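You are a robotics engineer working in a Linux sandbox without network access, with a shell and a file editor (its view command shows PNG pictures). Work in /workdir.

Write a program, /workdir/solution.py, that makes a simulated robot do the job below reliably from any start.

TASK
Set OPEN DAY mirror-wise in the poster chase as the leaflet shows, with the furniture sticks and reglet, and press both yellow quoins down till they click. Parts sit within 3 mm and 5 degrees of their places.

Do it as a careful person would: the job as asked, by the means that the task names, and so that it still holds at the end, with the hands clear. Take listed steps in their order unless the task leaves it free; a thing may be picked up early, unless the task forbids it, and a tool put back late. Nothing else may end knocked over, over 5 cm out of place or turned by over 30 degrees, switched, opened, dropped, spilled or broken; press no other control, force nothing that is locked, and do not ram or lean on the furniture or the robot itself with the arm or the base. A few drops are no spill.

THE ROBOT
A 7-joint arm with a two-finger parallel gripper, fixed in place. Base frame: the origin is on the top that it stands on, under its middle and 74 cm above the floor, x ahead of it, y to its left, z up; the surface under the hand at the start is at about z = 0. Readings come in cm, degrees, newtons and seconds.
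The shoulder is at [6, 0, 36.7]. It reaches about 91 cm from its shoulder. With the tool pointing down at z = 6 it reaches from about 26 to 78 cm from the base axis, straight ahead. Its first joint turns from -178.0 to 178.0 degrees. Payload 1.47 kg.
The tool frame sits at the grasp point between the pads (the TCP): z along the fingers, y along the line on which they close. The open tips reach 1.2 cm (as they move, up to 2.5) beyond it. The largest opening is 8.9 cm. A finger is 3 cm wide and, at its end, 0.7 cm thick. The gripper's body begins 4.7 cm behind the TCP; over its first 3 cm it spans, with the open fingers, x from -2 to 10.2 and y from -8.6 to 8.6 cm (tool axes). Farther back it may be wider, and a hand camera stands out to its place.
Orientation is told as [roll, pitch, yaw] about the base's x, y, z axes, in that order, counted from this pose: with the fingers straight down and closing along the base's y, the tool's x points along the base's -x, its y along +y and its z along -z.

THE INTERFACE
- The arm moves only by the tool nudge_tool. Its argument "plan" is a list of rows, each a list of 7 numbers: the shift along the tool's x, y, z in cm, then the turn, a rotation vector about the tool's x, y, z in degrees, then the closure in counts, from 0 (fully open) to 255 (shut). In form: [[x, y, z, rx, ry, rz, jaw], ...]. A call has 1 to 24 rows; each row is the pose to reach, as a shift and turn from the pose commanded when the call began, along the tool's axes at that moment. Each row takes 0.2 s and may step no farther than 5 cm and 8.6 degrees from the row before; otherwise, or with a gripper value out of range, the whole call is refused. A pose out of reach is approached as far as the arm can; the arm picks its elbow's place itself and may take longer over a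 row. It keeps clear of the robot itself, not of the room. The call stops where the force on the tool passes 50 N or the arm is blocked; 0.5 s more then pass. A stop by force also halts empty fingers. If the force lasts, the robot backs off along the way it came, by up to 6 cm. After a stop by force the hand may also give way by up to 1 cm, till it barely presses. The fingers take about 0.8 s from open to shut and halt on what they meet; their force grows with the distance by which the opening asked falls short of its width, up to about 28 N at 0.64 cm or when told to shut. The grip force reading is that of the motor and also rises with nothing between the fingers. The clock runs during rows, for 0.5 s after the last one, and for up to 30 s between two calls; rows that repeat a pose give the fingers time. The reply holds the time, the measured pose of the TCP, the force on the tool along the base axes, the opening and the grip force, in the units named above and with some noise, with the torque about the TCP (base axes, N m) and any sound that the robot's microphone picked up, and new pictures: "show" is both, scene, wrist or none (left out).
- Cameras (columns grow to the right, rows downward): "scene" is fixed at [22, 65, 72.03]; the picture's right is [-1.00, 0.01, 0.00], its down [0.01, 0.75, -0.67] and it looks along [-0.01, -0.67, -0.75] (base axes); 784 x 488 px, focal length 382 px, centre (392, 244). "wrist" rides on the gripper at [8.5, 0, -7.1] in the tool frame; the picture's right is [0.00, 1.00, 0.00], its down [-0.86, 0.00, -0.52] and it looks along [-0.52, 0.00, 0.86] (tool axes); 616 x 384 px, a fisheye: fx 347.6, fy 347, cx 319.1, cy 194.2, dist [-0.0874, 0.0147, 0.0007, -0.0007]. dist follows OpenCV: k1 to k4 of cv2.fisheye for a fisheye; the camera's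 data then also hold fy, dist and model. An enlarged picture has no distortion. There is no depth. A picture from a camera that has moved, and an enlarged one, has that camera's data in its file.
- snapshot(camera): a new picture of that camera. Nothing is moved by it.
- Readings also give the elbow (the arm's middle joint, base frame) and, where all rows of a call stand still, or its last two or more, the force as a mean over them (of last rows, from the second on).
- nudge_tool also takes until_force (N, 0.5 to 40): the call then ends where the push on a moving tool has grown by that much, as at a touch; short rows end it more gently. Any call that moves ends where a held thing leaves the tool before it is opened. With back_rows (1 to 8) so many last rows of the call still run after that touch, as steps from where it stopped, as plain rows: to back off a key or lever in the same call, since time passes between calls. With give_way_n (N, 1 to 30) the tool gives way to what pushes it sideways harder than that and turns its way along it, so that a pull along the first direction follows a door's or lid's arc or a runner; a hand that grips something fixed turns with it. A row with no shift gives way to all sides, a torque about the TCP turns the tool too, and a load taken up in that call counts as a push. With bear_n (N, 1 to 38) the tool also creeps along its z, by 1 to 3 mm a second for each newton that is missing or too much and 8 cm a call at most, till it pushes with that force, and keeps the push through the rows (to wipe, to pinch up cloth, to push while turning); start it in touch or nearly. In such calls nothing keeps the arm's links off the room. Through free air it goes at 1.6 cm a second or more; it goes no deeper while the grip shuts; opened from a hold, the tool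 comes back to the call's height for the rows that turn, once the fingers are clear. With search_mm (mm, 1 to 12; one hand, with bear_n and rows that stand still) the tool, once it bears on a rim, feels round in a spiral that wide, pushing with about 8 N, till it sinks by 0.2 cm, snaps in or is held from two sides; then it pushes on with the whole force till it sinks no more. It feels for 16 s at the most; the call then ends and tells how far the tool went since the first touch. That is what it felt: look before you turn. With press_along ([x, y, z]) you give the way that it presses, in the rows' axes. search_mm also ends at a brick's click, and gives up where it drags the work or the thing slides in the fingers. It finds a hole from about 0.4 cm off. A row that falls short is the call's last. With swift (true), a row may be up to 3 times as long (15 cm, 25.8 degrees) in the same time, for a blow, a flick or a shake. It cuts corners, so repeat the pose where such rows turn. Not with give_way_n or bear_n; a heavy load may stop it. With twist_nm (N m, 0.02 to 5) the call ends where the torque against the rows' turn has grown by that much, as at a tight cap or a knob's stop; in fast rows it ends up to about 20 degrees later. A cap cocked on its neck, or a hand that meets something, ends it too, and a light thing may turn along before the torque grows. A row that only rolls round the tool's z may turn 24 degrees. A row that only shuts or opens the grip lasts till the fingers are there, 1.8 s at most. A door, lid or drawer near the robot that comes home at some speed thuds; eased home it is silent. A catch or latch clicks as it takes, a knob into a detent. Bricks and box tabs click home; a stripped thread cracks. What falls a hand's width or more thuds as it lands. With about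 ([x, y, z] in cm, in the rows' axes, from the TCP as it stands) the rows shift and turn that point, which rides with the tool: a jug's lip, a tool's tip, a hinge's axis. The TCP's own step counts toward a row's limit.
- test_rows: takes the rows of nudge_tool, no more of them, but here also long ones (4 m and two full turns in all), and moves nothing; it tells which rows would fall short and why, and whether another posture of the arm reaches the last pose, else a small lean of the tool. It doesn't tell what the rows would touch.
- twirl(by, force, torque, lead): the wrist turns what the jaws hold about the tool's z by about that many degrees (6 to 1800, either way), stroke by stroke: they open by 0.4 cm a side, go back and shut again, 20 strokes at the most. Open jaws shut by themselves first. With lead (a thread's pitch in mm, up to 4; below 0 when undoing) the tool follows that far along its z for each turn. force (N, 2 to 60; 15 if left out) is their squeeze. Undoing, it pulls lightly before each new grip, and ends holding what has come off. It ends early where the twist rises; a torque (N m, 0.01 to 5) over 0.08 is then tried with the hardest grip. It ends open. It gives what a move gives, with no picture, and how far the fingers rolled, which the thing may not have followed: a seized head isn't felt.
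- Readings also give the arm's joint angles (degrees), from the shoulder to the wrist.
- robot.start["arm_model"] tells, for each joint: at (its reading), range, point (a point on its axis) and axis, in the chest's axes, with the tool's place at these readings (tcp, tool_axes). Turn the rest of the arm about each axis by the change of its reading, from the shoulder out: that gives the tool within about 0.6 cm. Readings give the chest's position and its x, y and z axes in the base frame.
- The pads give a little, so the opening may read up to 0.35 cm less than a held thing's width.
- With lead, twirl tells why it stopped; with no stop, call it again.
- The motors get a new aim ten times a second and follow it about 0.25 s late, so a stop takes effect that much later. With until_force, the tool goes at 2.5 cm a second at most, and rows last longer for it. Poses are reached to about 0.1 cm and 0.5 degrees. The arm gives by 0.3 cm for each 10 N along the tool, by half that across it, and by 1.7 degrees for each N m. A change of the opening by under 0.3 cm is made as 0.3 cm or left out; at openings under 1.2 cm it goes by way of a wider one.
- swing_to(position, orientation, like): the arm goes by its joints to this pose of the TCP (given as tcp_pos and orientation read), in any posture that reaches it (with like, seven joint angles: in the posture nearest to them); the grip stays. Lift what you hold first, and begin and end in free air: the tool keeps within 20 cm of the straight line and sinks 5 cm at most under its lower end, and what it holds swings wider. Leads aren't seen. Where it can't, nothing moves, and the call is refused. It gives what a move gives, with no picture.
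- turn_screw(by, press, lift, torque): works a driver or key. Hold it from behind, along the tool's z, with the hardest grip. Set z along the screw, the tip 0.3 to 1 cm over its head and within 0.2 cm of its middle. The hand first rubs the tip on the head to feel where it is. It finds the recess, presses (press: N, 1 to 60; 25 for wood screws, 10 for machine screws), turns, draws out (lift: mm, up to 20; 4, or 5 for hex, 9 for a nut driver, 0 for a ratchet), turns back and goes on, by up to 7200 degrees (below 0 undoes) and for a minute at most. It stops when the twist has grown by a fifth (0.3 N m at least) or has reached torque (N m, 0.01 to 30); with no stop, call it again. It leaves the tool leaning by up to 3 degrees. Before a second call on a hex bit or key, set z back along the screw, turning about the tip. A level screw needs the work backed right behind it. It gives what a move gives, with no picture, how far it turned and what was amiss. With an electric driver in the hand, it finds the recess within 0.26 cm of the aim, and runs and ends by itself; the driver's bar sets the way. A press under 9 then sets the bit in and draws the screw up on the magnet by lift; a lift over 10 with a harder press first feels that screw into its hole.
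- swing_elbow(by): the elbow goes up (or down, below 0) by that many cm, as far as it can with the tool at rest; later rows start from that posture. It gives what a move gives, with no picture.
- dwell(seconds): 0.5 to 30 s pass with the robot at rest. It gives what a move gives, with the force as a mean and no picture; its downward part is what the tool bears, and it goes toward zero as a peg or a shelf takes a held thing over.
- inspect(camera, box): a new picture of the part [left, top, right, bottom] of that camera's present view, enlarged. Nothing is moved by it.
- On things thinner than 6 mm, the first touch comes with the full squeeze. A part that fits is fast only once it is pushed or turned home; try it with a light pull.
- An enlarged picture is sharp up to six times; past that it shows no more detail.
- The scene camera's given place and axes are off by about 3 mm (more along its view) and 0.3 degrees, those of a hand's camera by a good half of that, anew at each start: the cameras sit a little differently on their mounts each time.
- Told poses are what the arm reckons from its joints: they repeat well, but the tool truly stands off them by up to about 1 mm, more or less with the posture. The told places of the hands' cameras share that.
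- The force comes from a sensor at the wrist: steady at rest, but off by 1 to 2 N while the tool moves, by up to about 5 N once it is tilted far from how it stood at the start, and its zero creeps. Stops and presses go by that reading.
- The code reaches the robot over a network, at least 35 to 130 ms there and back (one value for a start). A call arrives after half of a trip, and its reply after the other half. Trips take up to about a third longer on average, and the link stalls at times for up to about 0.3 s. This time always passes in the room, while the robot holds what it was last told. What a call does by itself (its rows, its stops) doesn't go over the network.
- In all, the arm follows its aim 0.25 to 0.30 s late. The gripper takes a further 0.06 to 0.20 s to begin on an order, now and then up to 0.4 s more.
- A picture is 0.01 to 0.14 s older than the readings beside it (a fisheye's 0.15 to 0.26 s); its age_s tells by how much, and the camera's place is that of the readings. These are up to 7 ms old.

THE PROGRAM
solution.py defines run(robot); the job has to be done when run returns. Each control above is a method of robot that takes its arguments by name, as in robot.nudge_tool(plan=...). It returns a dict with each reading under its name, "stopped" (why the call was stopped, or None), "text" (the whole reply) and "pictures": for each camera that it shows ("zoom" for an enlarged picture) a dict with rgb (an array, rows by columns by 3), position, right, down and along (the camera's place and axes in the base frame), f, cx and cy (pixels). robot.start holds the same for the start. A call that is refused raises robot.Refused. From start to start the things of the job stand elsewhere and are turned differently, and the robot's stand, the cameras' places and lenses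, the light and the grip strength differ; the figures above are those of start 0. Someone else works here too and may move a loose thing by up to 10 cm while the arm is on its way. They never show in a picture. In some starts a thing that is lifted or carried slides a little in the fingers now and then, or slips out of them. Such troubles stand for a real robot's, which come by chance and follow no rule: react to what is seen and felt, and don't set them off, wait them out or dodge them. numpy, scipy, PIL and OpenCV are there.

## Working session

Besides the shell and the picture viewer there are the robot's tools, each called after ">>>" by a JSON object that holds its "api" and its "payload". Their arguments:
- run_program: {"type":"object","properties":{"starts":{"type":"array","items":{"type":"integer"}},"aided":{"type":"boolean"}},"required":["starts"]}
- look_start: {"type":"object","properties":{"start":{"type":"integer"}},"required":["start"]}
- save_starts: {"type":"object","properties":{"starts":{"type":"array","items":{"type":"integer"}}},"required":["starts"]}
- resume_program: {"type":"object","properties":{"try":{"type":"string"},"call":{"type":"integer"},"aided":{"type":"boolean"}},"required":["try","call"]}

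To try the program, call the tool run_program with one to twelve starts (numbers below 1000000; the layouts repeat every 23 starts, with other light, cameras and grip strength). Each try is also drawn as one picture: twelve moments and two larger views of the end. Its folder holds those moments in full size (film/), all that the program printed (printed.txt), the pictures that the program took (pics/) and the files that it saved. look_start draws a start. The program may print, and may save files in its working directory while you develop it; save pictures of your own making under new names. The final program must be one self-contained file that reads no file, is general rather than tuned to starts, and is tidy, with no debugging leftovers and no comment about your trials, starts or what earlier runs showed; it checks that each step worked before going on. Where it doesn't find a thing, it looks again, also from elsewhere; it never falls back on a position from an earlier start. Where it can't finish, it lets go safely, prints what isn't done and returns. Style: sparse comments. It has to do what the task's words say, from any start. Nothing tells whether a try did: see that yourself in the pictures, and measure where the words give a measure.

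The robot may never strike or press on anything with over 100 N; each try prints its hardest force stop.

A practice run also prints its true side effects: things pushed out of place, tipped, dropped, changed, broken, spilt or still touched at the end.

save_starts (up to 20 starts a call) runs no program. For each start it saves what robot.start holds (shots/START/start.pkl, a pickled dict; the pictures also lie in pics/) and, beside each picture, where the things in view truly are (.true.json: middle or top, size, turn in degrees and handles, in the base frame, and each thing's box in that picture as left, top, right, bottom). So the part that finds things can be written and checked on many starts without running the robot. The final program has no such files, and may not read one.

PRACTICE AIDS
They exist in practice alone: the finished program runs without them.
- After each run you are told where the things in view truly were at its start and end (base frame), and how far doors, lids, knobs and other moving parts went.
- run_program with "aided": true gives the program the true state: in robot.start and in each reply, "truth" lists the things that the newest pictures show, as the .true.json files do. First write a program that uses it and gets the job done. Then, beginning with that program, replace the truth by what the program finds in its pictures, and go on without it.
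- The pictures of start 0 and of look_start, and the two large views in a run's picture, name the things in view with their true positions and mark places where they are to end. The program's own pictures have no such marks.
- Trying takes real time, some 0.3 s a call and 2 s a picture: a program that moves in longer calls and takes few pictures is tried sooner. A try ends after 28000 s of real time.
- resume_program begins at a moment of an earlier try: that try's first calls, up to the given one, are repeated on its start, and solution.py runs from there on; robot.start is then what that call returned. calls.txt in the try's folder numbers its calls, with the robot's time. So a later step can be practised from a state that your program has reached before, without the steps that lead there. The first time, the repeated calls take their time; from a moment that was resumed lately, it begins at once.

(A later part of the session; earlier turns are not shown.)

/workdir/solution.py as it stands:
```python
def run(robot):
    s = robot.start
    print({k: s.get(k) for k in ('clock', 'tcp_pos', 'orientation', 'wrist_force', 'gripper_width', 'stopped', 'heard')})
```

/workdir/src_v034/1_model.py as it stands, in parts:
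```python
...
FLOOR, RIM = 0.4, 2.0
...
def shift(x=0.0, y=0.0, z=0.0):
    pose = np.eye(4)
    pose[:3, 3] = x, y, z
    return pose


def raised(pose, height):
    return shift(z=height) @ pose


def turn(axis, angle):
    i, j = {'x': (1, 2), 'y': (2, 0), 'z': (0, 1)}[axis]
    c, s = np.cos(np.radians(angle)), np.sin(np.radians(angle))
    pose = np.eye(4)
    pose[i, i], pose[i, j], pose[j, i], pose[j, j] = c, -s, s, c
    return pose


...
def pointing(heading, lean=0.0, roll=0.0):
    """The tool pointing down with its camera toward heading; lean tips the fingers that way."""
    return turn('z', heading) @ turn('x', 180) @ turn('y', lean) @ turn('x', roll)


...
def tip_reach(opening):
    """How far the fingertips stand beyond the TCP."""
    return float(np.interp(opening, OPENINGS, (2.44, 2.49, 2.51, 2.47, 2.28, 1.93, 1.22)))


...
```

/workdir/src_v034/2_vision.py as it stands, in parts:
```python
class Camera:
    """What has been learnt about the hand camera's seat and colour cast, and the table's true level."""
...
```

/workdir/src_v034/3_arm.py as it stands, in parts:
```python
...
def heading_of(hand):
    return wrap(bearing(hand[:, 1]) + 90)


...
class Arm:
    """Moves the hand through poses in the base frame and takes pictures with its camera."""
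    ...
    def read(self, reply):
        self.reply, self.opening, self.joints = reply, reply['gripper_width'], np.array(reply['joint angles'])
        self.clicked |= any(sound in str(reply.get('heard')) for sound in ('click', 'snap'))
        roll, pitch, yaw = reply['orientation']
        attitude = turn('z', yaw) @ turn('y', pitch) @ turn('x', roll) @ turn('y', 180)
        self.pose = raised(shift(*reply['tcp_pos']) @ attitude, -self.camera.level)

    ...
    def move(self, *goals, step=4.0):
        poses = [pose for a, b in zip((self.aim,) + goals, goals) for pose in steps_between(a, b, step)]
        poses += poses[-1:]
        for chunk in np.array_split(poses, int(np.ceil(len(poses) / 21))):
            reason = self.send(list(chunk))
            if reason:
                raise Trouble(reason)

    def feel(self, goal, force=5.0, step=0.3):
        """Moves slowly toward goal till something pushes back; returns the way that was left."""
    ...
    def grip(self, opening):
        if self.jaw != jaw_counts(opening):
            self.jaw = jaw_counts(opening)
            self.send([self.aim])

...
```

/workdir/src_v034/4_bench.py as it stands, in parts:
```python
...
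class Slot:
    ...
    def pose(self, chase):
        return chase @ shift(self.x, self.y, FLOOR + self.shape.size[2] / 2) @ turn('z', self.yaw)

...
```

>>> {"api": "resume_program", "payload": {"try": "036_start91", "call": 56}}

```text
start 91: the program ran to its end; ended at 96 s after 0 calls; force stops 1, the hardest at 50 N; side effects: fo foot is still touched; picture: runs/039_start91/film.png
truly, at the start (base frame, cm): poster chase middle [44.5, 19.1, 1.0], turned 179.0 degrees; letter o block middle [87.1, 6.7, 1.2], turned 102.0 degrees; letter p block middle [79.8, 20.3, 1.2], turned 46.0 degrees; letter e block middle [73.4, 13.8, 1.2], turned -7.0 degrees; letter n block middle [52.3, 34.5, 1.2], turned -16.0 degrees; letter d block middle [62.5, 22.0, 1.2], turned 154.0 degrees; letter a block middle [70.7, 30.6, 1.2], turned -69.0 degrees; letter y block middle [54.1, 3.9, 1.2], turned 142.0 degrees; short furniture stick middle [8.2, 32.7, 0.8], turned 152.0 degrees; short furniture stick middle [20.1, 24.8, 0.8], turned 178.0 degrees; thin reglet middle [33.8, 3.6, 0.8], turned -26.0 degrees; long furniture stick middle [23.0, 9.7, 0.8], turned 180.0 degrees; long quoin middle [22.5, 29.2, 0.6], turned 176.0 degrees; short quoin middle [24.6, 18.7, 0.6], turned -108.0 degrees; leaflet middle [57.1, -12.1, 13.3], turned 179.0 degrees; letter b block middle [63.0, 10.9, 1.2], turned -176.0 degrees
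truly, at the end (base frame, cm): poster chase middle [44.5, 19.1, 1.0], turned 179.0 degrees; letter o block middle [87.1, 6.7, 1.2], turned 102.0 degrees; letter p block middle [79.8, 20.3, 1.2], turned 46.0 degrees; letter e block middle [73.4, 13.8, 1.2], turned -7.0 degrees; letter n block middle [52.3, 34.5, 1.2], turned -16.0 degrees; letter d block middle [62.5, 22.0, 1.2], turned 154.0 degrees; letter a block middle [70.7, 30.6, 1.2], turned -69.0 degrees; letter y block middle [54.1, 3.9, 1.2], turned 142.0 degrees; short furniture stick middle [8.2, 32.7, 0.8], turned 152.0 degrees; short furniture stick middle [30.0, 28.0, 0.8], turned -131.0 degrees; thin reglet middle [33.8, 3.6, 0.8], turned -26.0 degrees; long furniture stick middle [23.0, 9.7, 0.8], turned 180.0 degrees; long quoin middle [22.5, 29.2, 0.6], turned 176.0 degrees; short quoin middle [24.6, 18.7, 0.6], turned -108.0 degrees; letter b block middle [63.0, 10.9, 1.2], turned -176.0 degrees
truly, parts that move: proof press carriage slides from 0 (shut) to 600 (open) mm: 0 at the start, 0 to 0 on the way, 0 at the end; proof press roller turns from 0 (shut) to 360 (open) degrees: 0 at the start, 0 to 0 on the way, 0 at the end
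{'clock': 95.8, 'tcp_pos': [30.45, 28.48, 3.91], 'orientation': [-0.1, -15.1, -130.8], 'wrist_force': [0.5, -0.2, 0.7], 'gripper_width': 1.59, 'stopped': "stopped in row 3: the force on the tool changed by as much as was asked; the commanded pose now lies on the row's line, as far along as the tool got", 'heard': None}
```

>>> {"api": "resume_program", "payload": {"try": "036_start91", "call": 55}}

```text
start 91: the program ran to its end; ended at 95 s after 0 calls; force stops 1, the hardest at 50 N; side effects: fo foot is still touched; picture: runs/040_start91/film.png
truly, at the start (base frame, cm): poster chase middle [44.5, 19.1, 1.0], turned 179.0 degrees; letter o block middle [87.1, 6.7, 1.2], turned 102.0 degrees; letter p block middle [79.8, 20.3, 1.2], turned 46.0 degrees; letter e block middle [73.4, 13.8, 1.2], turned -7.0 degrees; letter n block middle [52.3, 34.5, 1.2], turned -16.0 degrees; letter d block middle [62.5, 22.0, 1.2], turned 154.0 degrees; letter a block middle [70.7, 30.6, 1.2], turned -69.0 degrees; letter y block middle [54.1, 3.9, 1.2], turned 142.0 degrees; short furniture stick middle [8.2, 32.7, 0.8], turned 152.0 degrees; short furniture stick middle [20.1, 24.8, 0.8], turned 178.0 degrees; thin reglet middle [33.8, 3.6, 0.8], turned -26.0 degrees; long furniture stick middle [23.0, 9.7, 0.8], turned 180.0 degrees; long quoin middle [22.5, 29.2, 0.6], turned 176.0 degrees; short quoin middle [24.6, 18.7, 0.6], turned -108.0 degrees; leaflet middle [57.1, -12.1, 13.3], turned 179.0 degrees; letter b block middle [63.0, 10.9, 1.2], turned -176.0 degrees
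truly, at the end (base frame, cm): poster chase middle [44.5, 19.1, 1.0], turned 179.0 degrees; letter o block middle [87.1, 6.7, 1.2], turned 102.0 degrees; letter p block middle [79.8, 20.3, 1.2], turned 46.0 degrees; letter e block middle [73.4, 13.8, 1.2], turned -7.0 degrees; letter n block middle [52.3, 34.5, 1.2], turned -16.0 degrees; letter d block middle [62.5, 22.0, 1.2], turned 154.0 degrees; letter a block middle [70.7, 30.6, 1.2], turned -69.0 degrees; letter y block middle [54.1, 3.9, 1.2], turned 142.0 degrees; short furniture stick middle [8.2, 32.7, 0.8], turned 152.0 degrees; short furniture stick middle [30.0, 28.0, 0.8], turned -131.0 degrees; thin reglet middle [33.8, 3.6, 0.8], turned -26.0 degrees; long furniture stick middle [23.0, 9.7, 0.8], turned 180.0 degrees; long quoin middle [22.5, 29.2, 0.6], turned 176.0 degrees; short quoin middle [24.6, 18.7, 0.6], turned -108.0 degrees; letter b block middle [63.0, 10.9, 1.2], turned -176.0 degrees
truly, parts that move: proof press carriage slides from 0 (shut) to 600 (open) mm: 0 at the start, 0 to 0 on the way, 0 at the end; proof press roller turns from 0 (shut) to 360 (open) degrees: 0 at the start, 0 to 0 on the way, 0 at the end
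{'clock': 94.7, 'tcp_pos': [30.44, 28.47, 3.91], 'orientation': [-0.1, -15.1, -130.8], 'wrist_force': [-0.2, -0.8, 1.8], 'gripper_width': 1.59, 'stopped': None, 'heard': None}
```

>>> {"api": "resume_program", "payload": {"try": "036_start91", "call": 52}}

```text
start 91: the program ran to its end; ended at 89 s after 0 calls; force stops 1, the hardest at 50 N; side effects: fo foot is still touched; picture: runs/041_start91/film.png
truly, at the start (base frame, cm): poster chase middle [44.5, 19.1, 1.0], turned 179.0 degrees; letter o block middle [87.1, 6.7, 1.2], turned 102.0 degrees; letter p block middle [79.8, 20.3, 1.2], turned 46.0 degrees; letter e block middle [73.4, 13.8, 1.2], turned -7.0 degrees; letter n block middle [52.3, 34.5, 1.2], turned -16.0 degrees; letter d block middle [62.5, 22.0, 1.2], turned 154.0 degrees; letter a block middle [70.7, 30.6, 1.2], turned -69.0 degrees; letter y block middle [54.1, 3.9, 1.2], turned 142.0 degrees; short furniture stick middle [8.2, 32.7, 0.8], turned 152.0 degrees; short furniture stick middle [20.1, 24.8, 0.8], turned 178.0 degrees; thin reglet middle [33.8, 3.6, 0.8], turned -26.0 degrees; long furniture stick middle [23.0, 9.7, 0.8], turned 180.0 degrees; long quoin middle [22.5, 29.2, 0.6], turned 176.0 degrees; short quoin middle [24.6, 18.7, 0.6], turned -108.0 degrees; leaflet middle [57.1, -12.1, 13.3], turned 179.0 degrees; letter b block middle [63.0, 10.9, 1.2], turned -176.0 degrees
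truly, at the end (base frame, cm): poster chase middle [44.5, 19.1, 1.0], turned 179.0 degrees; letter o block middle [87.1, 6.7, 1.2], turned 102.0 degrees; letter p block middle [79.8, 20.3, 1.2], turned 46.0 degrees; letter e block middle [73.4, 13.8, 1.2], turned -7.0 degrees; letter n block middle [52.3, 34.5, 1.2], turned -16.0 degrees; letter d block middle [62.5, 22.0, 1.2], turned 154.0 degrees; letter a block middle [70.7, 30.6, 1.2], turned -69.0 degrees; letter y block middle [54.1, 3.9, 1.2], turned 142.0 degrees; short furniture stick middle [8.2, 32.7, 0.8], turned 152.0 degrees; short furniture stick middle [20.1, 24.8, 0.8], turned 178.0 degrees; thin reglet middle [33.8, 3.6, 0.8], turned -26.0 degrees; long furniture stick middle [23.0, 9.7, 0.8], turned 180.0 degrees; long quoin middle [22.5, 29.2, 0.6], turned 176.0 degrees; short quoin middle [24.6, 18.7, 0.6], turned -108.0 degrees; letter b block middle [63.0, 10.9, 1.2], turned -176.0 degrees
truly, parts that move: proof press carriage slides from 0 (shut) to 600 (open) mm: 0 at the start, 0 to 0 on the way, 0 at the end; proof press roller turns from 0 (shut) to 360 (open) degrees: 0 at the start, 0 to 0 on the way, 0 at the end
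{'clock': 88.9, 'tcp_pos': [20.7, 24.84, 3.19], 'orientation': [0.0, -15.1, 177.4], 'wrist_force': [0.0, -0.2, -0.2], 'gripper_width': 1.59, 'stopped': None, 'heard': None}
```

>>> {"api": "resume_program", "payload": {"try": "036_start91", "call": 51}}

```text
start 91: the program ran to its end; ended at 88 s after 0 calls; force stops 1, the hardest at 50 N; side effects: none; picture: runs/042_start91/film.png
truly, at the start (base frame, cm): poster chase middle [44.5, 19.1, 1.0], turned 179.0 degrees; letter o block middle [87.1, 6.7, 1.2], turned 102.0 degrees; letter p block middle [79.8, 20.3, 1.2], turned 46.0 degrees; letter e block middle [73.4, 13.8, 1.2], turned -7.0 degrees; letter n block middle [52.3, 34.5, 1.2], turned -16.0 degrees; letter d block middle [62.5, 22.0, 1.2], turned 154.0 degrees; letter a block middle [70.7, 30.6, 1.2], turned -69.0 degrees; letter y block middle [54.1, 3.9, 1.2], turned 142.0 degrees; short furniture stick middle [8.2, 32.7, 0.8], turned 152.0 degrees; short furniture stick middle [20.1, 24.8, 0.8], turned 178.0 degrees; thin reglet middle [33.8, 3.6, 0.8], turned -26.0 degrees; long furniture stick middle [23.0, 9.7, 0.8], turned 180.0 degrees; long quoin middle [22.5, 29.2, 0.6], turned 176.0 degrees; short quoin middle [24.6, 18.7, 0.6], turned -108.0 degrees; leaflet middle [57.1, -12.1, 13.3], turned 179.0 degrees; letter b block middle [63.0, 10.9, 1.2], turned -176.0 degrees
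truly, at the end (base frame, cm): poster chase middle [44.5, 19.1, 1.0], turned 179.0 degrees; letter o block middle [87.1, 6.7, 1.2], turned 102.0 degrees; letter p block middle [79.8, 20.3, 1.2], turned 46.0 degrees; letter e block middle [73.4, 13.8, 1.2], turned -7.0 degrees; letter n block middle [52.3, 34.5, 1.2], turned -16.0 degrees; letter d block middle [62.5, 22.0, 1.2], turned 154.0 degrees; letter a block middle [70.7, 30.6, 1.2], turned -69.0 degrees; letter y block middle [54.1, 3.9, 1.2], turned 142.0 degrees; short furniture stick middle [8.2, 32.7, 0.8], turned 152.0 degrees; short furniture stick middle [20.1, 24.8, 0.8], turned 178.0 degrees; thin reglet middle [33.8, 3.6, 0.8], turned -26.0 degrees; long furniture stick middle [23.0, 9.7, 0.8], turned 180.0 degrees; long quoin middle [22.5, 29.2, 0.6], turned 176.0 degrees; short quoin middle [24.6, 18.7, 0.6], turned -108.0 degrees; letter b block middle [63.0, 10.9, 1.2], turned -176.0 degrees
truly, parts that move: proof press carriage slides from 0 (shut) to 600 (open) mm: 0 at the start, 0 to 0 on the way, 0 at the end; proof press roller turns from 0 (shut) to 360 (open) degrees: 0 at the start, 0 to 0 on the way, 0 at the end
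{'clock': 87.7, 'tcp_pos': [20.76, 24.91, 3.2], 'orientation': [0.0, -15.1, 177.4], 'wrist_force': [0.0, -0.1, -0.1], 'gripper_width': 3.4, 'stopped': None, 'heard': None}
```

>>> {"api": "resume_program", "payload": {"try": "036_start91", "call": 24}}

```text
start 91: the program ran to its end; ended at 38 s after 0 calls; force stops 1, the hardest at 50 N; side effects: fo chase is still touched; picture: runs/043_start91/film.png
truly, at the start (base frame, cm): poster chase middle [44.5, 19.1, 1.0], turned 179.0 degrees; letter o block middle [87.1, 6.7, 1.2], turned 102.0 degrees; letter p block middle [79.8, 20.3, 1.2], turned 46.0 degrees; letter e block middle [73.4, 13.8, 1.2], turned -7.0 degrees; letter n block middle [52.3, 34.5, 1.2], turned -16.0 degrees; letter d block middle [62.5, 22.0, 1.2], turned 154.0 degrees; letter a block middle [70.7, 30.6, 1.2], turned -69.0 degrees; letter y block middle [54.1, 3.9, 1.2], turned 142.0 degrees; short furniture stick middle [8.2, 32.7, 0.8], turned 152.0 degrees; short furniture stick middle [20.1, 24.8, 0.8], turned 178.0 degrees; thin reglet middle [33.8, 3.6, 0.8], turned -26.0 degrees; long furniture stick middle [23.0, 9.7, 0.8], turned 180.0 degrees; long quoin middle [22.5, 29.2, 0.6], turned 176.0 degrees; short quoin middle [24.6, 18.7, 0.6], turned -108.0 degrees; leaflet middle [57.1, -12.1, 13.3], turned 179.0 degrees; letter b block middle [63.0, 10.9, 1.2], turned -176.0 degrees
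truly, at the end (base frame, cm): poster chase middle [44.5, 19.1, 1.0], turned 179.0 degrees; letter o block middle [87.1, 6.7, 1.2], turned 102.0 degrees; letter p block middle [79.8, 20.3, 1.2], turned 46.0 degrees; letter e block middle [73.4, 13.8, 1.2], turned -7.0 degrees; letter n block middle [52.3, 34.5, 1.2], turned -16.0 degrees; letter d block middle [62.5, 22.0, 1.2], turned 154.0 degrees; letter a block middle [70.7, 30.6, 1.2], turned -69.0 degrees; letter y block middle [54.1, 3.9, 1.2], turned 142.0 degrees; short furniture stick middle [8.2, 32.7, 0.8], turned 152.0 degrees; short furniture stick middle [20.1, 24.8, 0.8], turned 178.0 degrees; thin reglet middle [33.8, 3.6, 0.8], turned -26.0 degrees; long furniture stick middle [23.0, 9.7, 0.8], turned 180.0 degrees; long quoin middle [22.5, 29.2, 0.6], turned 176.0 degrees; short quoin middle [24.6, 18.7, 0.6], turned -108.0 degrees; letter b block middle [63.0, 10.9, 1.2], turned -176.0 degrees; leaflet middle [57.1, -12.1, 13.3], turned 179.0 degrees
truly, parts that move: proof press carriage slides from 0 (shut) to 600 (open) mm: 0 at the start, 0 to 0 on the way, 0 at the end; proof press roller turns from 0 (shut) to 360 (open) degrees: 0 at the start, 0 to 0 on the way, 0 at the end
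{'clock': 37.6, 'tcp_pos': [44.46, 19.28, 2.99], 'orientation': [-0.1, 0.0, -153.4], 'wrist_force': [0.3, 0.2, 0.1], 'gripper_width': 0.0, 'stopped': 'stopped in row 12: the force on the tool passed its limit at 50 N (the readings are from after the stop); the commanded pose is now the measured one', 'heard': None}
```

>>> {"api": "resume_program", "payload": {"try": "036_start91", "call": 46}}

```text
start 91: the program ran to its end; ended at 83 s after 0 calls; force stops 1, the hardest at 50 N; side effects: none; picture: runs/044_start91/film.png
truly, at the start (base frame, cm): poster chase middle [44.5, 19.1, 1.0], turned 179.0 degrees; letter o block middle [87.1, 6.7, 1.2], turned 102.0 degrees; letter p block middle [79.8, 20.3, 1.2], turned 46.0 degrees; letter e block middle [73.4, 13.8, 1.2], turned -7.0 degrees; letter n block middle [52.3, 34.5, 1.2], turned -16.0 degrees; letter d block middle [62.5, 22.0, 1.2], turned 154.0 degrees; letter a block middle [70.7, 30.6, 1.2], turned -69.0 degrees; letter y block middle [54.1, 3.9, 1.2], turned 142.0 degrees; short furniture stick middle [8.2, 32.7, 0.8], turned 152.0 degrees; short furniture stick middle [20.1, 24.8, 0.8], turned 178.0 degrees; thin reglet middle [33.8, 3.6, 0.8], turned -26.0 degrees; long furniture stick middle [23.0, 9.7, 0.8], turned 180.0 degrees; long quoin middle [22.5, 29.2, 0.6], turned 176.0 degrees; short quoin middle [24.6, 18.7, 0.6], turned -108.0 degrees; leaflet middle [57.1, -12.1, 13.3], turned 179.0 degrees; letter b block middle [63.0, 10.9, 1.2], turned -176.0 degrees
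truly, at the end (base frame, cm): poster chase middle [44.5, 19.1, 1.0], turned 179.0 degrees; letter o block middle [87.1, 6.7, 1.2], turned 102.0 degrees; letter p block middle [79.8, 20.3, 1.2], turned 46.0 degrees; letter e block middle [73.4, 13.8, 1.2], turned -7.0 degrees; letter n block middle [52.3, 34.5, 1.2], turned -16.0 degrees; letter d block middle [62.5, 22.0, 1.2], turned 154.0 degrees; letter a block middle [70.7, 30.6, 1.2], turned -69.0 degrees; letter y block middle [54.1, 3.9, 1.2], turned 142.0 degrees; short furniture stick middle [8.2, 32.7, 0.8], turned 152.0 degrees; short furniture stick middle [20.1, 24.8, 0.8], turned 178.0 degrees; thin reglet middle [33.8, 3.6, 0.8], turned -26.0 degrees; long furniture stick middle [23.0, 9.7, 0.8], turned 180.0 degrees; long quoin middle [22.5, 29.2, 0.6], turned 176.0 degrees; short quoin middle [24.6, 18.7, 0.6], turned -108.0 degrees; letter b block middle [63.0, 10.9, 1.2], turned -176.0 degrees
{'clock': 82.8, 'tcp_pos': [23.51, 24.64, 11.61], 'orientation': [0.2, -14.9, 177.6], 'wrist_force': [0.5, 0.2, -0.2], 'gripper_width': 5.48, 'stopped': None, 'heard': None}
```

```bash
cd /workdir && cat src/1_model.py src/2_vision.py src/3_arm.py > solution.py && cat >> solution.py <<'EOF'


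def run(robot):
    arm = Arm.__new__(Arm)
    arm.robot, arm.camera, arm.clicked = robot, Camera(), False
    arm.read(robot.dwell(seconds=0.5)); arm.aim, arm.jaw = arm.pose, 255
    x0, y0 = arm.pose[:2, 3]; head = heading_of(arm.pose)
    rng = np.random.default_rng(1)
    for name, opening, lean, n in (('shut', 0, 0, 300),):
        arm.move(raised(arm.aim, 0.5)); arm.grip(opening)
        hard, zs = [], []
        for i in range(n):
            dx, dy = rng.normal(0, 0.15 if i % 2 else 1.2, 2).clip(-3, 3)
            touch = shift(x0 + dx, y0 + dy, FLOOR + tip_reach(opening)) @ pointing(head, lean)
            arm.move(raised(arm.aim, 0.3), raised(touch, 0.55 + rng.uniform(0, 0.1)))
            arm.feel(raised(touch, -0.7), 3.0, 0.08)
            zs.append(arm.pose[2, 3] - touch[2, 3])
            if 'limit' in str(arm.reply['stopped']):
                hard.append((i, round(dx, 2), round(dy, 2), arm.reply['stopped'].split(' at ')[1][:6], round(zs[-1], 2)))
        print(name, n, 'hard', hard, 'z', np.percentile(zs, (0, 50, 100)).round(2))
    arm.move(raised(arm.aim, 3))
EOF
```

```text
(no output)
```

>>> {"api": "resume_program", "payload": {"try": "036_start91", "call": 23}}

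```text
start 91: the program ran to its end; ended at 1090 s after 603 calls; force stops 3, the hardest at 50 N; side effects: none; picture: runs/045_start91/film.png
truly, at the start (base frame, cm): poster chase middle [44.5, 19.1, 1.0], turned 179.0 degrees; letter o block middle [87.1, 6.7, 1.2], turned 102.0 degrees; letter p block middle [79.8, 20.3, 1.2], turned 46.0 degrees; letter e block middle [73.4, 13.8, 1.2], turned -7.0 degrees; letter n block middle [52.3, 34.5, 1.2], turned -16.0 degrees; letter d block middle [62.5, 22.0, 1.2], turned 154.0 degrees; letter a block middle [70.7, 30.6, 1.2], turned -69.0 degrees; letter y block middle [54.1, 3.9, 1.2], turned 142.0 degrees; short furniture stick middle [8.2, 32.7, 0.8], turned 152.0 degrees; short furniture stick middle [20.1, 24.8, 0.8], turned 178.0 degrees; thin reglet middle [33.8, 3.6, 0.8], turned -26.0 degrees; long furniture stick middle [23.0, 9.7, 0.8], turned 180.0 degrees; long quoin middle [22.5, 29.2, 0.6], turned 176.0 degrees; short quoin middle [24.6, 18.7, 0.6], turned -108.0 degrees; leaflet middle [57.1, -12.1, 13.3], turned 179.0 degrees; letter b block middle [63.0, 10.9, 1.2], turned -176.0 degrees
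truly, at the end (base frame, cm): poster chase middle [44.5, 19.1, 1.0], turned 179.0 degrees; letter o block middle [87.1, 6.7, 1.2], turned 102.0 degrees; letter p block middle [79.8, 20.3, 1.2], turned 46.0 degrees; letter e block middle [73.4, 13.8, 1.2], turned -7.0 degrees; letter n block middle [52.3, 34.5, 1.2], turned -16.0 degrees; letter d block middle [62.5, 22.0, 1.2], turned 154.0 degrees; letter a block middle [70.7, 30.6, 1.2], turned -69.0 degrees; letter y block middle [54.1, 3.9, 1.2], turned 142.0 degrees; short furniture stick middle [8.2, 32.7, 0.8], turned 152.0 degrees; short furniture stick middle [20.1, 24.8, 0.8], turned 178.0 degrees; thin reglet middle [33.8, 3.6, 0.8], turned -26.0 degrees; long furniture stick middle [23.0, 9.7, 0.8], turned 180.0 degrees; long quoin middle [22.5, 29.2, 0.6], turned 176.0 degrees; short quoin middle [24.6, 18.7, 0.6], turned -108.0 degrees; letter b block middle [63.0, 10.9, 1.2], turned -176.0 degrees; leaflet middle [57.1, -12.1, 13.3], turned 179.0 degrees
truly, parts that move: proof press carriage slides from 0 (shut) to 600 (open) mm: 0 at the start, 0 to 0 on the way, 0 at the end; proof press roller turns from 0 (shut) to 360 (open) degrees: 0 at the start, 0 to 0 on the way, 0 at the end
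shut 300 hard [(56, np.float64(0.25), np.float64(-0.71), '50 N (', np.float64(0.19)), (144, np.float64(1.77), np.float64(-0.61), '50 N (', np.float64(0.16)), (189, np.float64(0.03), np.float64(0.01), '50 N (', np.float64(0.16))] z [0.11 0.15 0.19]
```

```bash
cd /workdir && cat src/1_model.py src/2_vision.py src/3_arm.py > solution.py && cat >> solution.py <<'EOF'


def run(robot):
    arm = Arm.__new__(Arm)
    arm.robot, arm.camera, arm.clicked = robot, Camera(), False
    arm.read(robot.dwell(seconds=0.5)); arm.aim, arm.jaw = arm.pose, 255
    x0, y0 = arm.pose[:2, 3]; head = heading_of(arm.pose)
    rng = np.random.default_rng(2)
    for opening, lean, step, force, low, n in ((0, 0, 0.08, 20, -0.05, 60), (1.7, 0, 0.08, 20, -0.05, 60), (0, 5, 0.08, 20, -0.05, 60),
                                               (0, 0, 0.25, 20, -0.05, 60), (0, 0, 0.25, 4, -0.7, 200), (1.7, 0, 0.08, 3, -0.7, 400), (0, 5, 0.08, 3, -0.7, 400)):
        arm.move(raised(arm.aim, 0.5)); arm.grip(opening)
        hard, zs, stops = [], [], 0
        for i in range(n):
            dx, dy = rng.normal(0, 0.15 if i % 2 else 1.2, 2).clip(-3, 3)
            touch = shift(x0 + dx, y0 + dy, FLOOR + tip_reach(opening) + 1.3 * np.sin(np.radians(lean))) @ pointing(head, lean)
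            arm.move(raised(arm.aim, 0.3), raised(touch, 0.55 + rng.uniform(0, 0.1) + (step > 0.1)))
            arm.feel(raised(touch, low), force, step)
            zs.append(arm.pose[2, 3] - touch[2, 3]); stops += bool(arm.reply['stopped'])
            if 'limit' in str(arm.reply['stopped']):
                hard.append(arm.reply['stopped'].split(' at ')[1][:4])
        print('opening', opening, 'lean', lean, 'step', step, 'until', force, 'n', n, 'stops', stops, 'hard', hard, 'z', np.percentile(zs, (0, 50, 100)).round(2), arm.reply['wrist_force'])
    arm.move(raised(arm.aim, 3))
EOF
```

```text
(no output)
```

>>> {"api": "resume_program", "payload": {"try": "036_start91", "call": 23}}

```text
start 91: the program ran to its end; ended at 4355 s after 2493 calls; force stops 41, the hardest at 50 N; side effects: none; picture: runs/046_start91/film.png
truly, at the start (base frame, cm): poster chase middle [44.5, 19.1, 1.0], turned 179.0 degrees; letter o block middle [87.1, 6.7, 1.2], turned 102.0 degrees; letter p block middle [79.8, 20.3, 1.2], turned 46.0 degrees; letter e block middle [73.4, 13.8, 1.2], turned -7.0 degrees; letter n block middle [52.3, 34.5, 1.2], turned -16.0 degrees; letter d block middle [62.5, 22.0, 1.2], turned 154.0 degrees; letter a block middle [70.7, 30.6, 1.2], turned -69.0 degrees; letter y block middle [54.1, 3.9, 1.2], turned 142.0 degrees; short furniture stick middle [8.2, 32.7, 0.8], turned 152.0 degrees; short furniture stick middle [20.1, 24.8, 0.8], turned 178.0 degrees; thin reglet middle [33.8, 3.6, 0.8], turned -26.0 degrees; long furniture stick middle [23.0, 9.7, 0.8], turned 180.0 degrees; long quoin middle [22.5, 29.2, 0.6], turned 176.0 degrees; short quoin middle [24.6, 18.7, 0.6], turned -108.0 degrees; leaflet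 middle [57.1, -12.1, 13.3], turned 179.0 degrees; letter b block middle [63.0, 10.9, 1.2], turned -176.0 degrees
truly, at the end (base frame, cm): poster chase middle [44.6, 19.1, 1.0], turned 179.0 degrees; letter o block middle [87.1, 6.7, 1.2], turned 102.0 degrees; letter p block middle [79.8, 20.3, 1.2], turned 46.0 degrees; letter e block middle [73.4, 13.8, 1.2], turned -7.0 degrees; letter n block middle [52.3, 34.5, 1.2], turned -16.0 degrees; letter d block middle [62.5, 22.0, 1.2], turned 154.0 degrees; letter a block middle [70.7, 30.6, 1.2], turned -69.0 degrees; letter y block middle [54.1, 3.9, 1.2], turned 142.0 degrees; short furniture stick middle [8.2, 32.7, 0.8], turned 152.0 degrees; short furniture stick middle [20.1, 24.8, 0.8], turned 178.0 degrees; thin reglet middle [33.8, 3.6, 0.8], turned -26.0 degrees; long furniture stick middle [23.0, 9.7, 0.8], turned 180.0 degrees; long quoin middle [22.5, 29.2, 0.6], turned 176.0 degrees; short quoin middle [24.6, 18.7, 0.6], turned -108.0 degrees; letter b block middle [63.0, 10.9, 1.2], turned -176.0 degrees; leaflet middle [57.1, -12.1, 13.3], turned 179.0 degrees
opening 0 lean 0 step 0.08 until 20 n 60 stops 2 hard ['50 N', '50 N'] z [0.12 0.14 0.17] [-1.0, 0.0, 4.4]
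opening 1.7 lean 0 step 0.08 until 20 n 60 stops 0 hard [] z [0.14 0.16 0.19] [-0.9, -1.0, 4.3]
opening 0 lean 5 step 0.08 until 20 n 60 stops 5 hard ['50 N', '50 N', '50 N', '50 N', '50 N'] z [0.11 0.14 0.17] [-1.1, -0.8, 4.9]
opening 0 lean 0 step 0.25 until 20 n 60 stops 4 hard ['50 N', '50 N', '50 N', '50 N'] z [0.11 0.14 0.16] [-0.1, -0.4, 4.0]
opening 0 lean 0 step 0.25 until 4 n 200 stops 200 hard ['50 N', '50 N', '50 N', '50 N', '50 N', '50 N', '50 N', '50 N', '50 N', '50 N', '50 N', '50 N', '50 N', '50 N', '50 N', '50 N'] z [0.1  0.14 0.17] [0.1, -0.9, -0.4]
opening 1.7 lean 0 step 0.08 until 3 n 400 stops 400 hard ['50 N', '50 N', '50 N', '50 N', '50 N', '50 N', '50 N', '50 N'] z [0.13 0.16 0.19] [-0.2, 0.1, -0.6]
opening 0 lean 5 step 0.08 until 3 n 400 stops 400 hard ['50 N', '50 N', '50 N', '50 N', '50 N', '50 N'] z [0.12 0.15 0.18] [0.1, -0.8, -0.3]
```

```bash
cd /workdir && cat src/1_model.py src/2_vision.py src/3_arm.py > solution.py && cat >> solution.py <<'EOF'


def run(robot):
    arm = Arm.__new__(Arm)
    arm.robot, arm.camera, arm.clicked = robot, Camera(), False
    arm.read(robot.dwell(seconds=0.5)); arm.aim, arm.jaw = arm.pose, 255
    chase = shift(44.5, 19.1) @ turn('z', 179)
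    rng = np.random.default_rng(3)
    for name, place, step, force, n in (('floor', (0, 0, FLOOR), 0.08, 3, 15), ('rim', (-9.35, 0, RIM), 0.25, 4, 150), ('rim', (-9.35, 0, RIM), 0.08, 3, 150),
                                        ('table', (0, 13, 0), 0.25, 4, 150)):
        arm.move(raised(arm.aim, 8 - arm.aim[2, 3]), chase @ shift(*place[:2], 8) @ pointing(0))
        hard, zs = [], []
        for i in range(n):
            dx, dy = rng.normal(0, 0.4, 2).clip(-1, 1)
            touch = chase @ shift(*place) @ shift(dx, dy, tip_reach(0)) @ pointing(0)
            arm.move(raised(arm.aim, 0.3), raised(touch, 0.55 + rng.uniform(0, 0.1) + (step > 0.1)))
            arm.feel(raised(touch, -0.7), force, step)
            zs.append(arm.pose[2, 3] - touch[2, 3])
            if 'limit' in str(arm.reply['stopped']):
                hard.append(arm.reply['stopped'].split(' at ')[1][:4])
        print(name, 'step', step, 'n', n, 'hard', len(hard), set(hard), 'z', np.percentile(zs, (0, 50, 100)).round(3))
    arm.move(raised(arm.aim, 5))
EOF
```

```text
(no output)
```

>>> {"api": "resume_program", "payload": {"try": "036_start91", "call": 23}}

```text
start 91: the program ran to its end; ended at 1665 s after 937 calls; force stops 8, the hardest at 50 N; side effects: none; picture: runs/047_start91/film.png
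truly, at the start (base frame, cm): poster chase middle [44.5, 19.1, 1.0], turned 179.0 degrees; letter o block middle [87.1, 6.7, 1.2], turned 102.0 degrees; letter p block middle [79.8, 20.3, 1.2], turned 46.0 degrees; letter e block middle [73.4, 13.8, 1.2], turned -7.0 degrees; letter n block middle [52.3, 34.5, 1.2], turned -16.0 degrees; letter d block middle [62.5, 22.0, 1.2], turned 154.0 degrees; letter a block middle [70.7, 30.6, 1.2], turned -69.0 degrees; letter y block middle [54.1, 3.9, 1.2], turned 142.0 degrees; short furniture stick middle [8.2, 32.7, 0.8], turned 152.0 degrees; short furniture stick middle [20.1, 24.8, 0.8], turned 178.0 degrees; thin reglet middle [33.8, 3.6, 0.8], turned -26.0 degrees; long furniture stick middle [23.0, 9.7, 0.8], turned 180.0 degrees; long quoin middle [22.5, 29.2, 0.6], turned 176.0 degrees; short quoin middle [24.6, 18.7, 0.6], turned -108.0 degrees; leaflet middle [57.1, -12.1, 13.3], turned 179.0 degrees; letter b block middle [63.0, 10.9, 1.2], turned -176.0 degrees
truly, at the end (base frame, cm): poster chase middle [44.6, 19.1, 1.0], turned 179.0 degrees; letter o block middle [87.1, 6.7, 1.2], turned 102.0 degrees; letter p block middle [79.8, 20.3, 1.2], turned 46.0 degrees; letter e block middle [73.4, 13.8, 1.2], turned -7.0 degrees; letter n block middle [52.3, 34.5, 1.2], turned -16.0 degrees; letter d block middle [62.5, 22.0, 1.2], turned 154.0 degrees; letter a block middle [70.7, 30.6, 1.2], turned -69.0 degrees; letter y block middle [54.1, 3.9, 1.2], turned 142.0 degrees; short furniture stick middle [8.2, 32.7, 0.8], turned 152.0 degrees; short furniture stick middle [20.1, 24.8, 0.8], turned 178.0 degrees; thin reglet middle [33.8, 3.6, 0.8], turned -26.0 degrees; long furniture stick middle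 [23.0, 9.7, 0.8], turned 180.0 degrees; long quoin middle [22.5, 29.2, 0.6], turned 176.0 degrees; short quoin middle [24.6, 18.7, 0.6], turned -108.0 degrees; letter b block middle [63.0, 10.9, 1.2], turned -176.0 degrees; leaflet middle [57.1, -12.1, 13.3], turned 179.0 degrees
floor step 0.08 n 15 hard 0 set() z [0.1  0.12 0.13]
rim step 0.25 n 150 hard 8 {'50 N'} z [0.13 0.16 0.19]
rim step 0.08 n 150 hard 0 set() z [0.13 0.16 0.19]
table step 0.25 n 150 hard 0 set() z [0.08 0.11 0.14]
```

```bash
cd /workdir && cp final_v034.py solution.py && md5sum solution.py runs/034_start70/solution.py runs/036_start92/solution.py && python3 -m py_compile solution.py; grep -n "#" solution.py; grep -nE "open\(|pickle|truth|np\.load|imwrite|time\.|TODO|debug" solution.py; grep -n "print(" solution.py; grep -n "^import\|^from" solution.py; python3 - <<'EOF'
import ast,re
s=open('/workdir/solution.py').read()
names=[n.name for n in ast.walk(ast.parse(s)) if isinstance(n,(ast.FunctionDef,ast.ClassDef))]+re.findall(r'^([A-Z_]+)\b',s,re.M)
print('unused:',[n for n in set(names) if len(re.findall(r'\b'+n+r'\b',s))<2])
EOF
cd runs; for d in 034_* 036_*; do printf "%s slips=%s moved=%s ok=%s\n" $d $(grep -c "left the tool" $d/printed.txt) $(grep -c "not where it was" $d/printed.txt) $(grep -c "set and locked" $d/printed.txt); done | awk '{split($2,a,"=");split($3,b,"=");split($4,c,"="); s+=a[2]; ts+=(a[2]>0); m+=b[2]; tm+=(b[2]>0); ok+=c[2]} END{print NR" tries, ok "ok", slips "s" in "ts" tries, not-where "m" in "tm" tries"}'
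```

```text
252f55e85b3428f62e69488be204619e  solution.py
252f55e85b3428f62e69488be204619e  runs/034_start70/solution.py
252f55e85b3428f62e69488be204619e  runs/036_start92/solution.py
18:# The chase's frame: origin under its middle, y toward HEAD, x toward the short quoin.
27:# Each block's width and its raised glyph as seen from above, in tenths of a mm.
627:    # A short part's outline fits well inside its long twin's, so the long one gets the benefit of the doubt.
1398:        # Plans for later steps keep more room, so that they still hold once the part has been measured again.
1786:            # One view tells less about a perched part than the three in which it was found.
1963:            # One finger goes between the stick and the wall, the other outside the chase.
2156:                print(f'{trouble}; looking again')
2172:                print(f'the forme could not be checked: {trouble}')
2175:        print('not done: ' + ', '.join(slot.title for slot in undone) if undone else 'OPEN DAY is set and locked')
5:import collections
6:import functools
7:import heapq
8:import itertools
9:from contextlib import suppress
10:from dataclasses import dataclass, replace
12:import cv2
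13:import numpy as np
14:from numpy.linalg import inv, norm
15:from scipy.spatial import ConvexHull
16:from scipy.spatial.transform import Rotation
unused: ['run']
23 tries, ok 23, slips 18 in 11 tries, not-where 12 in 9 tries
```

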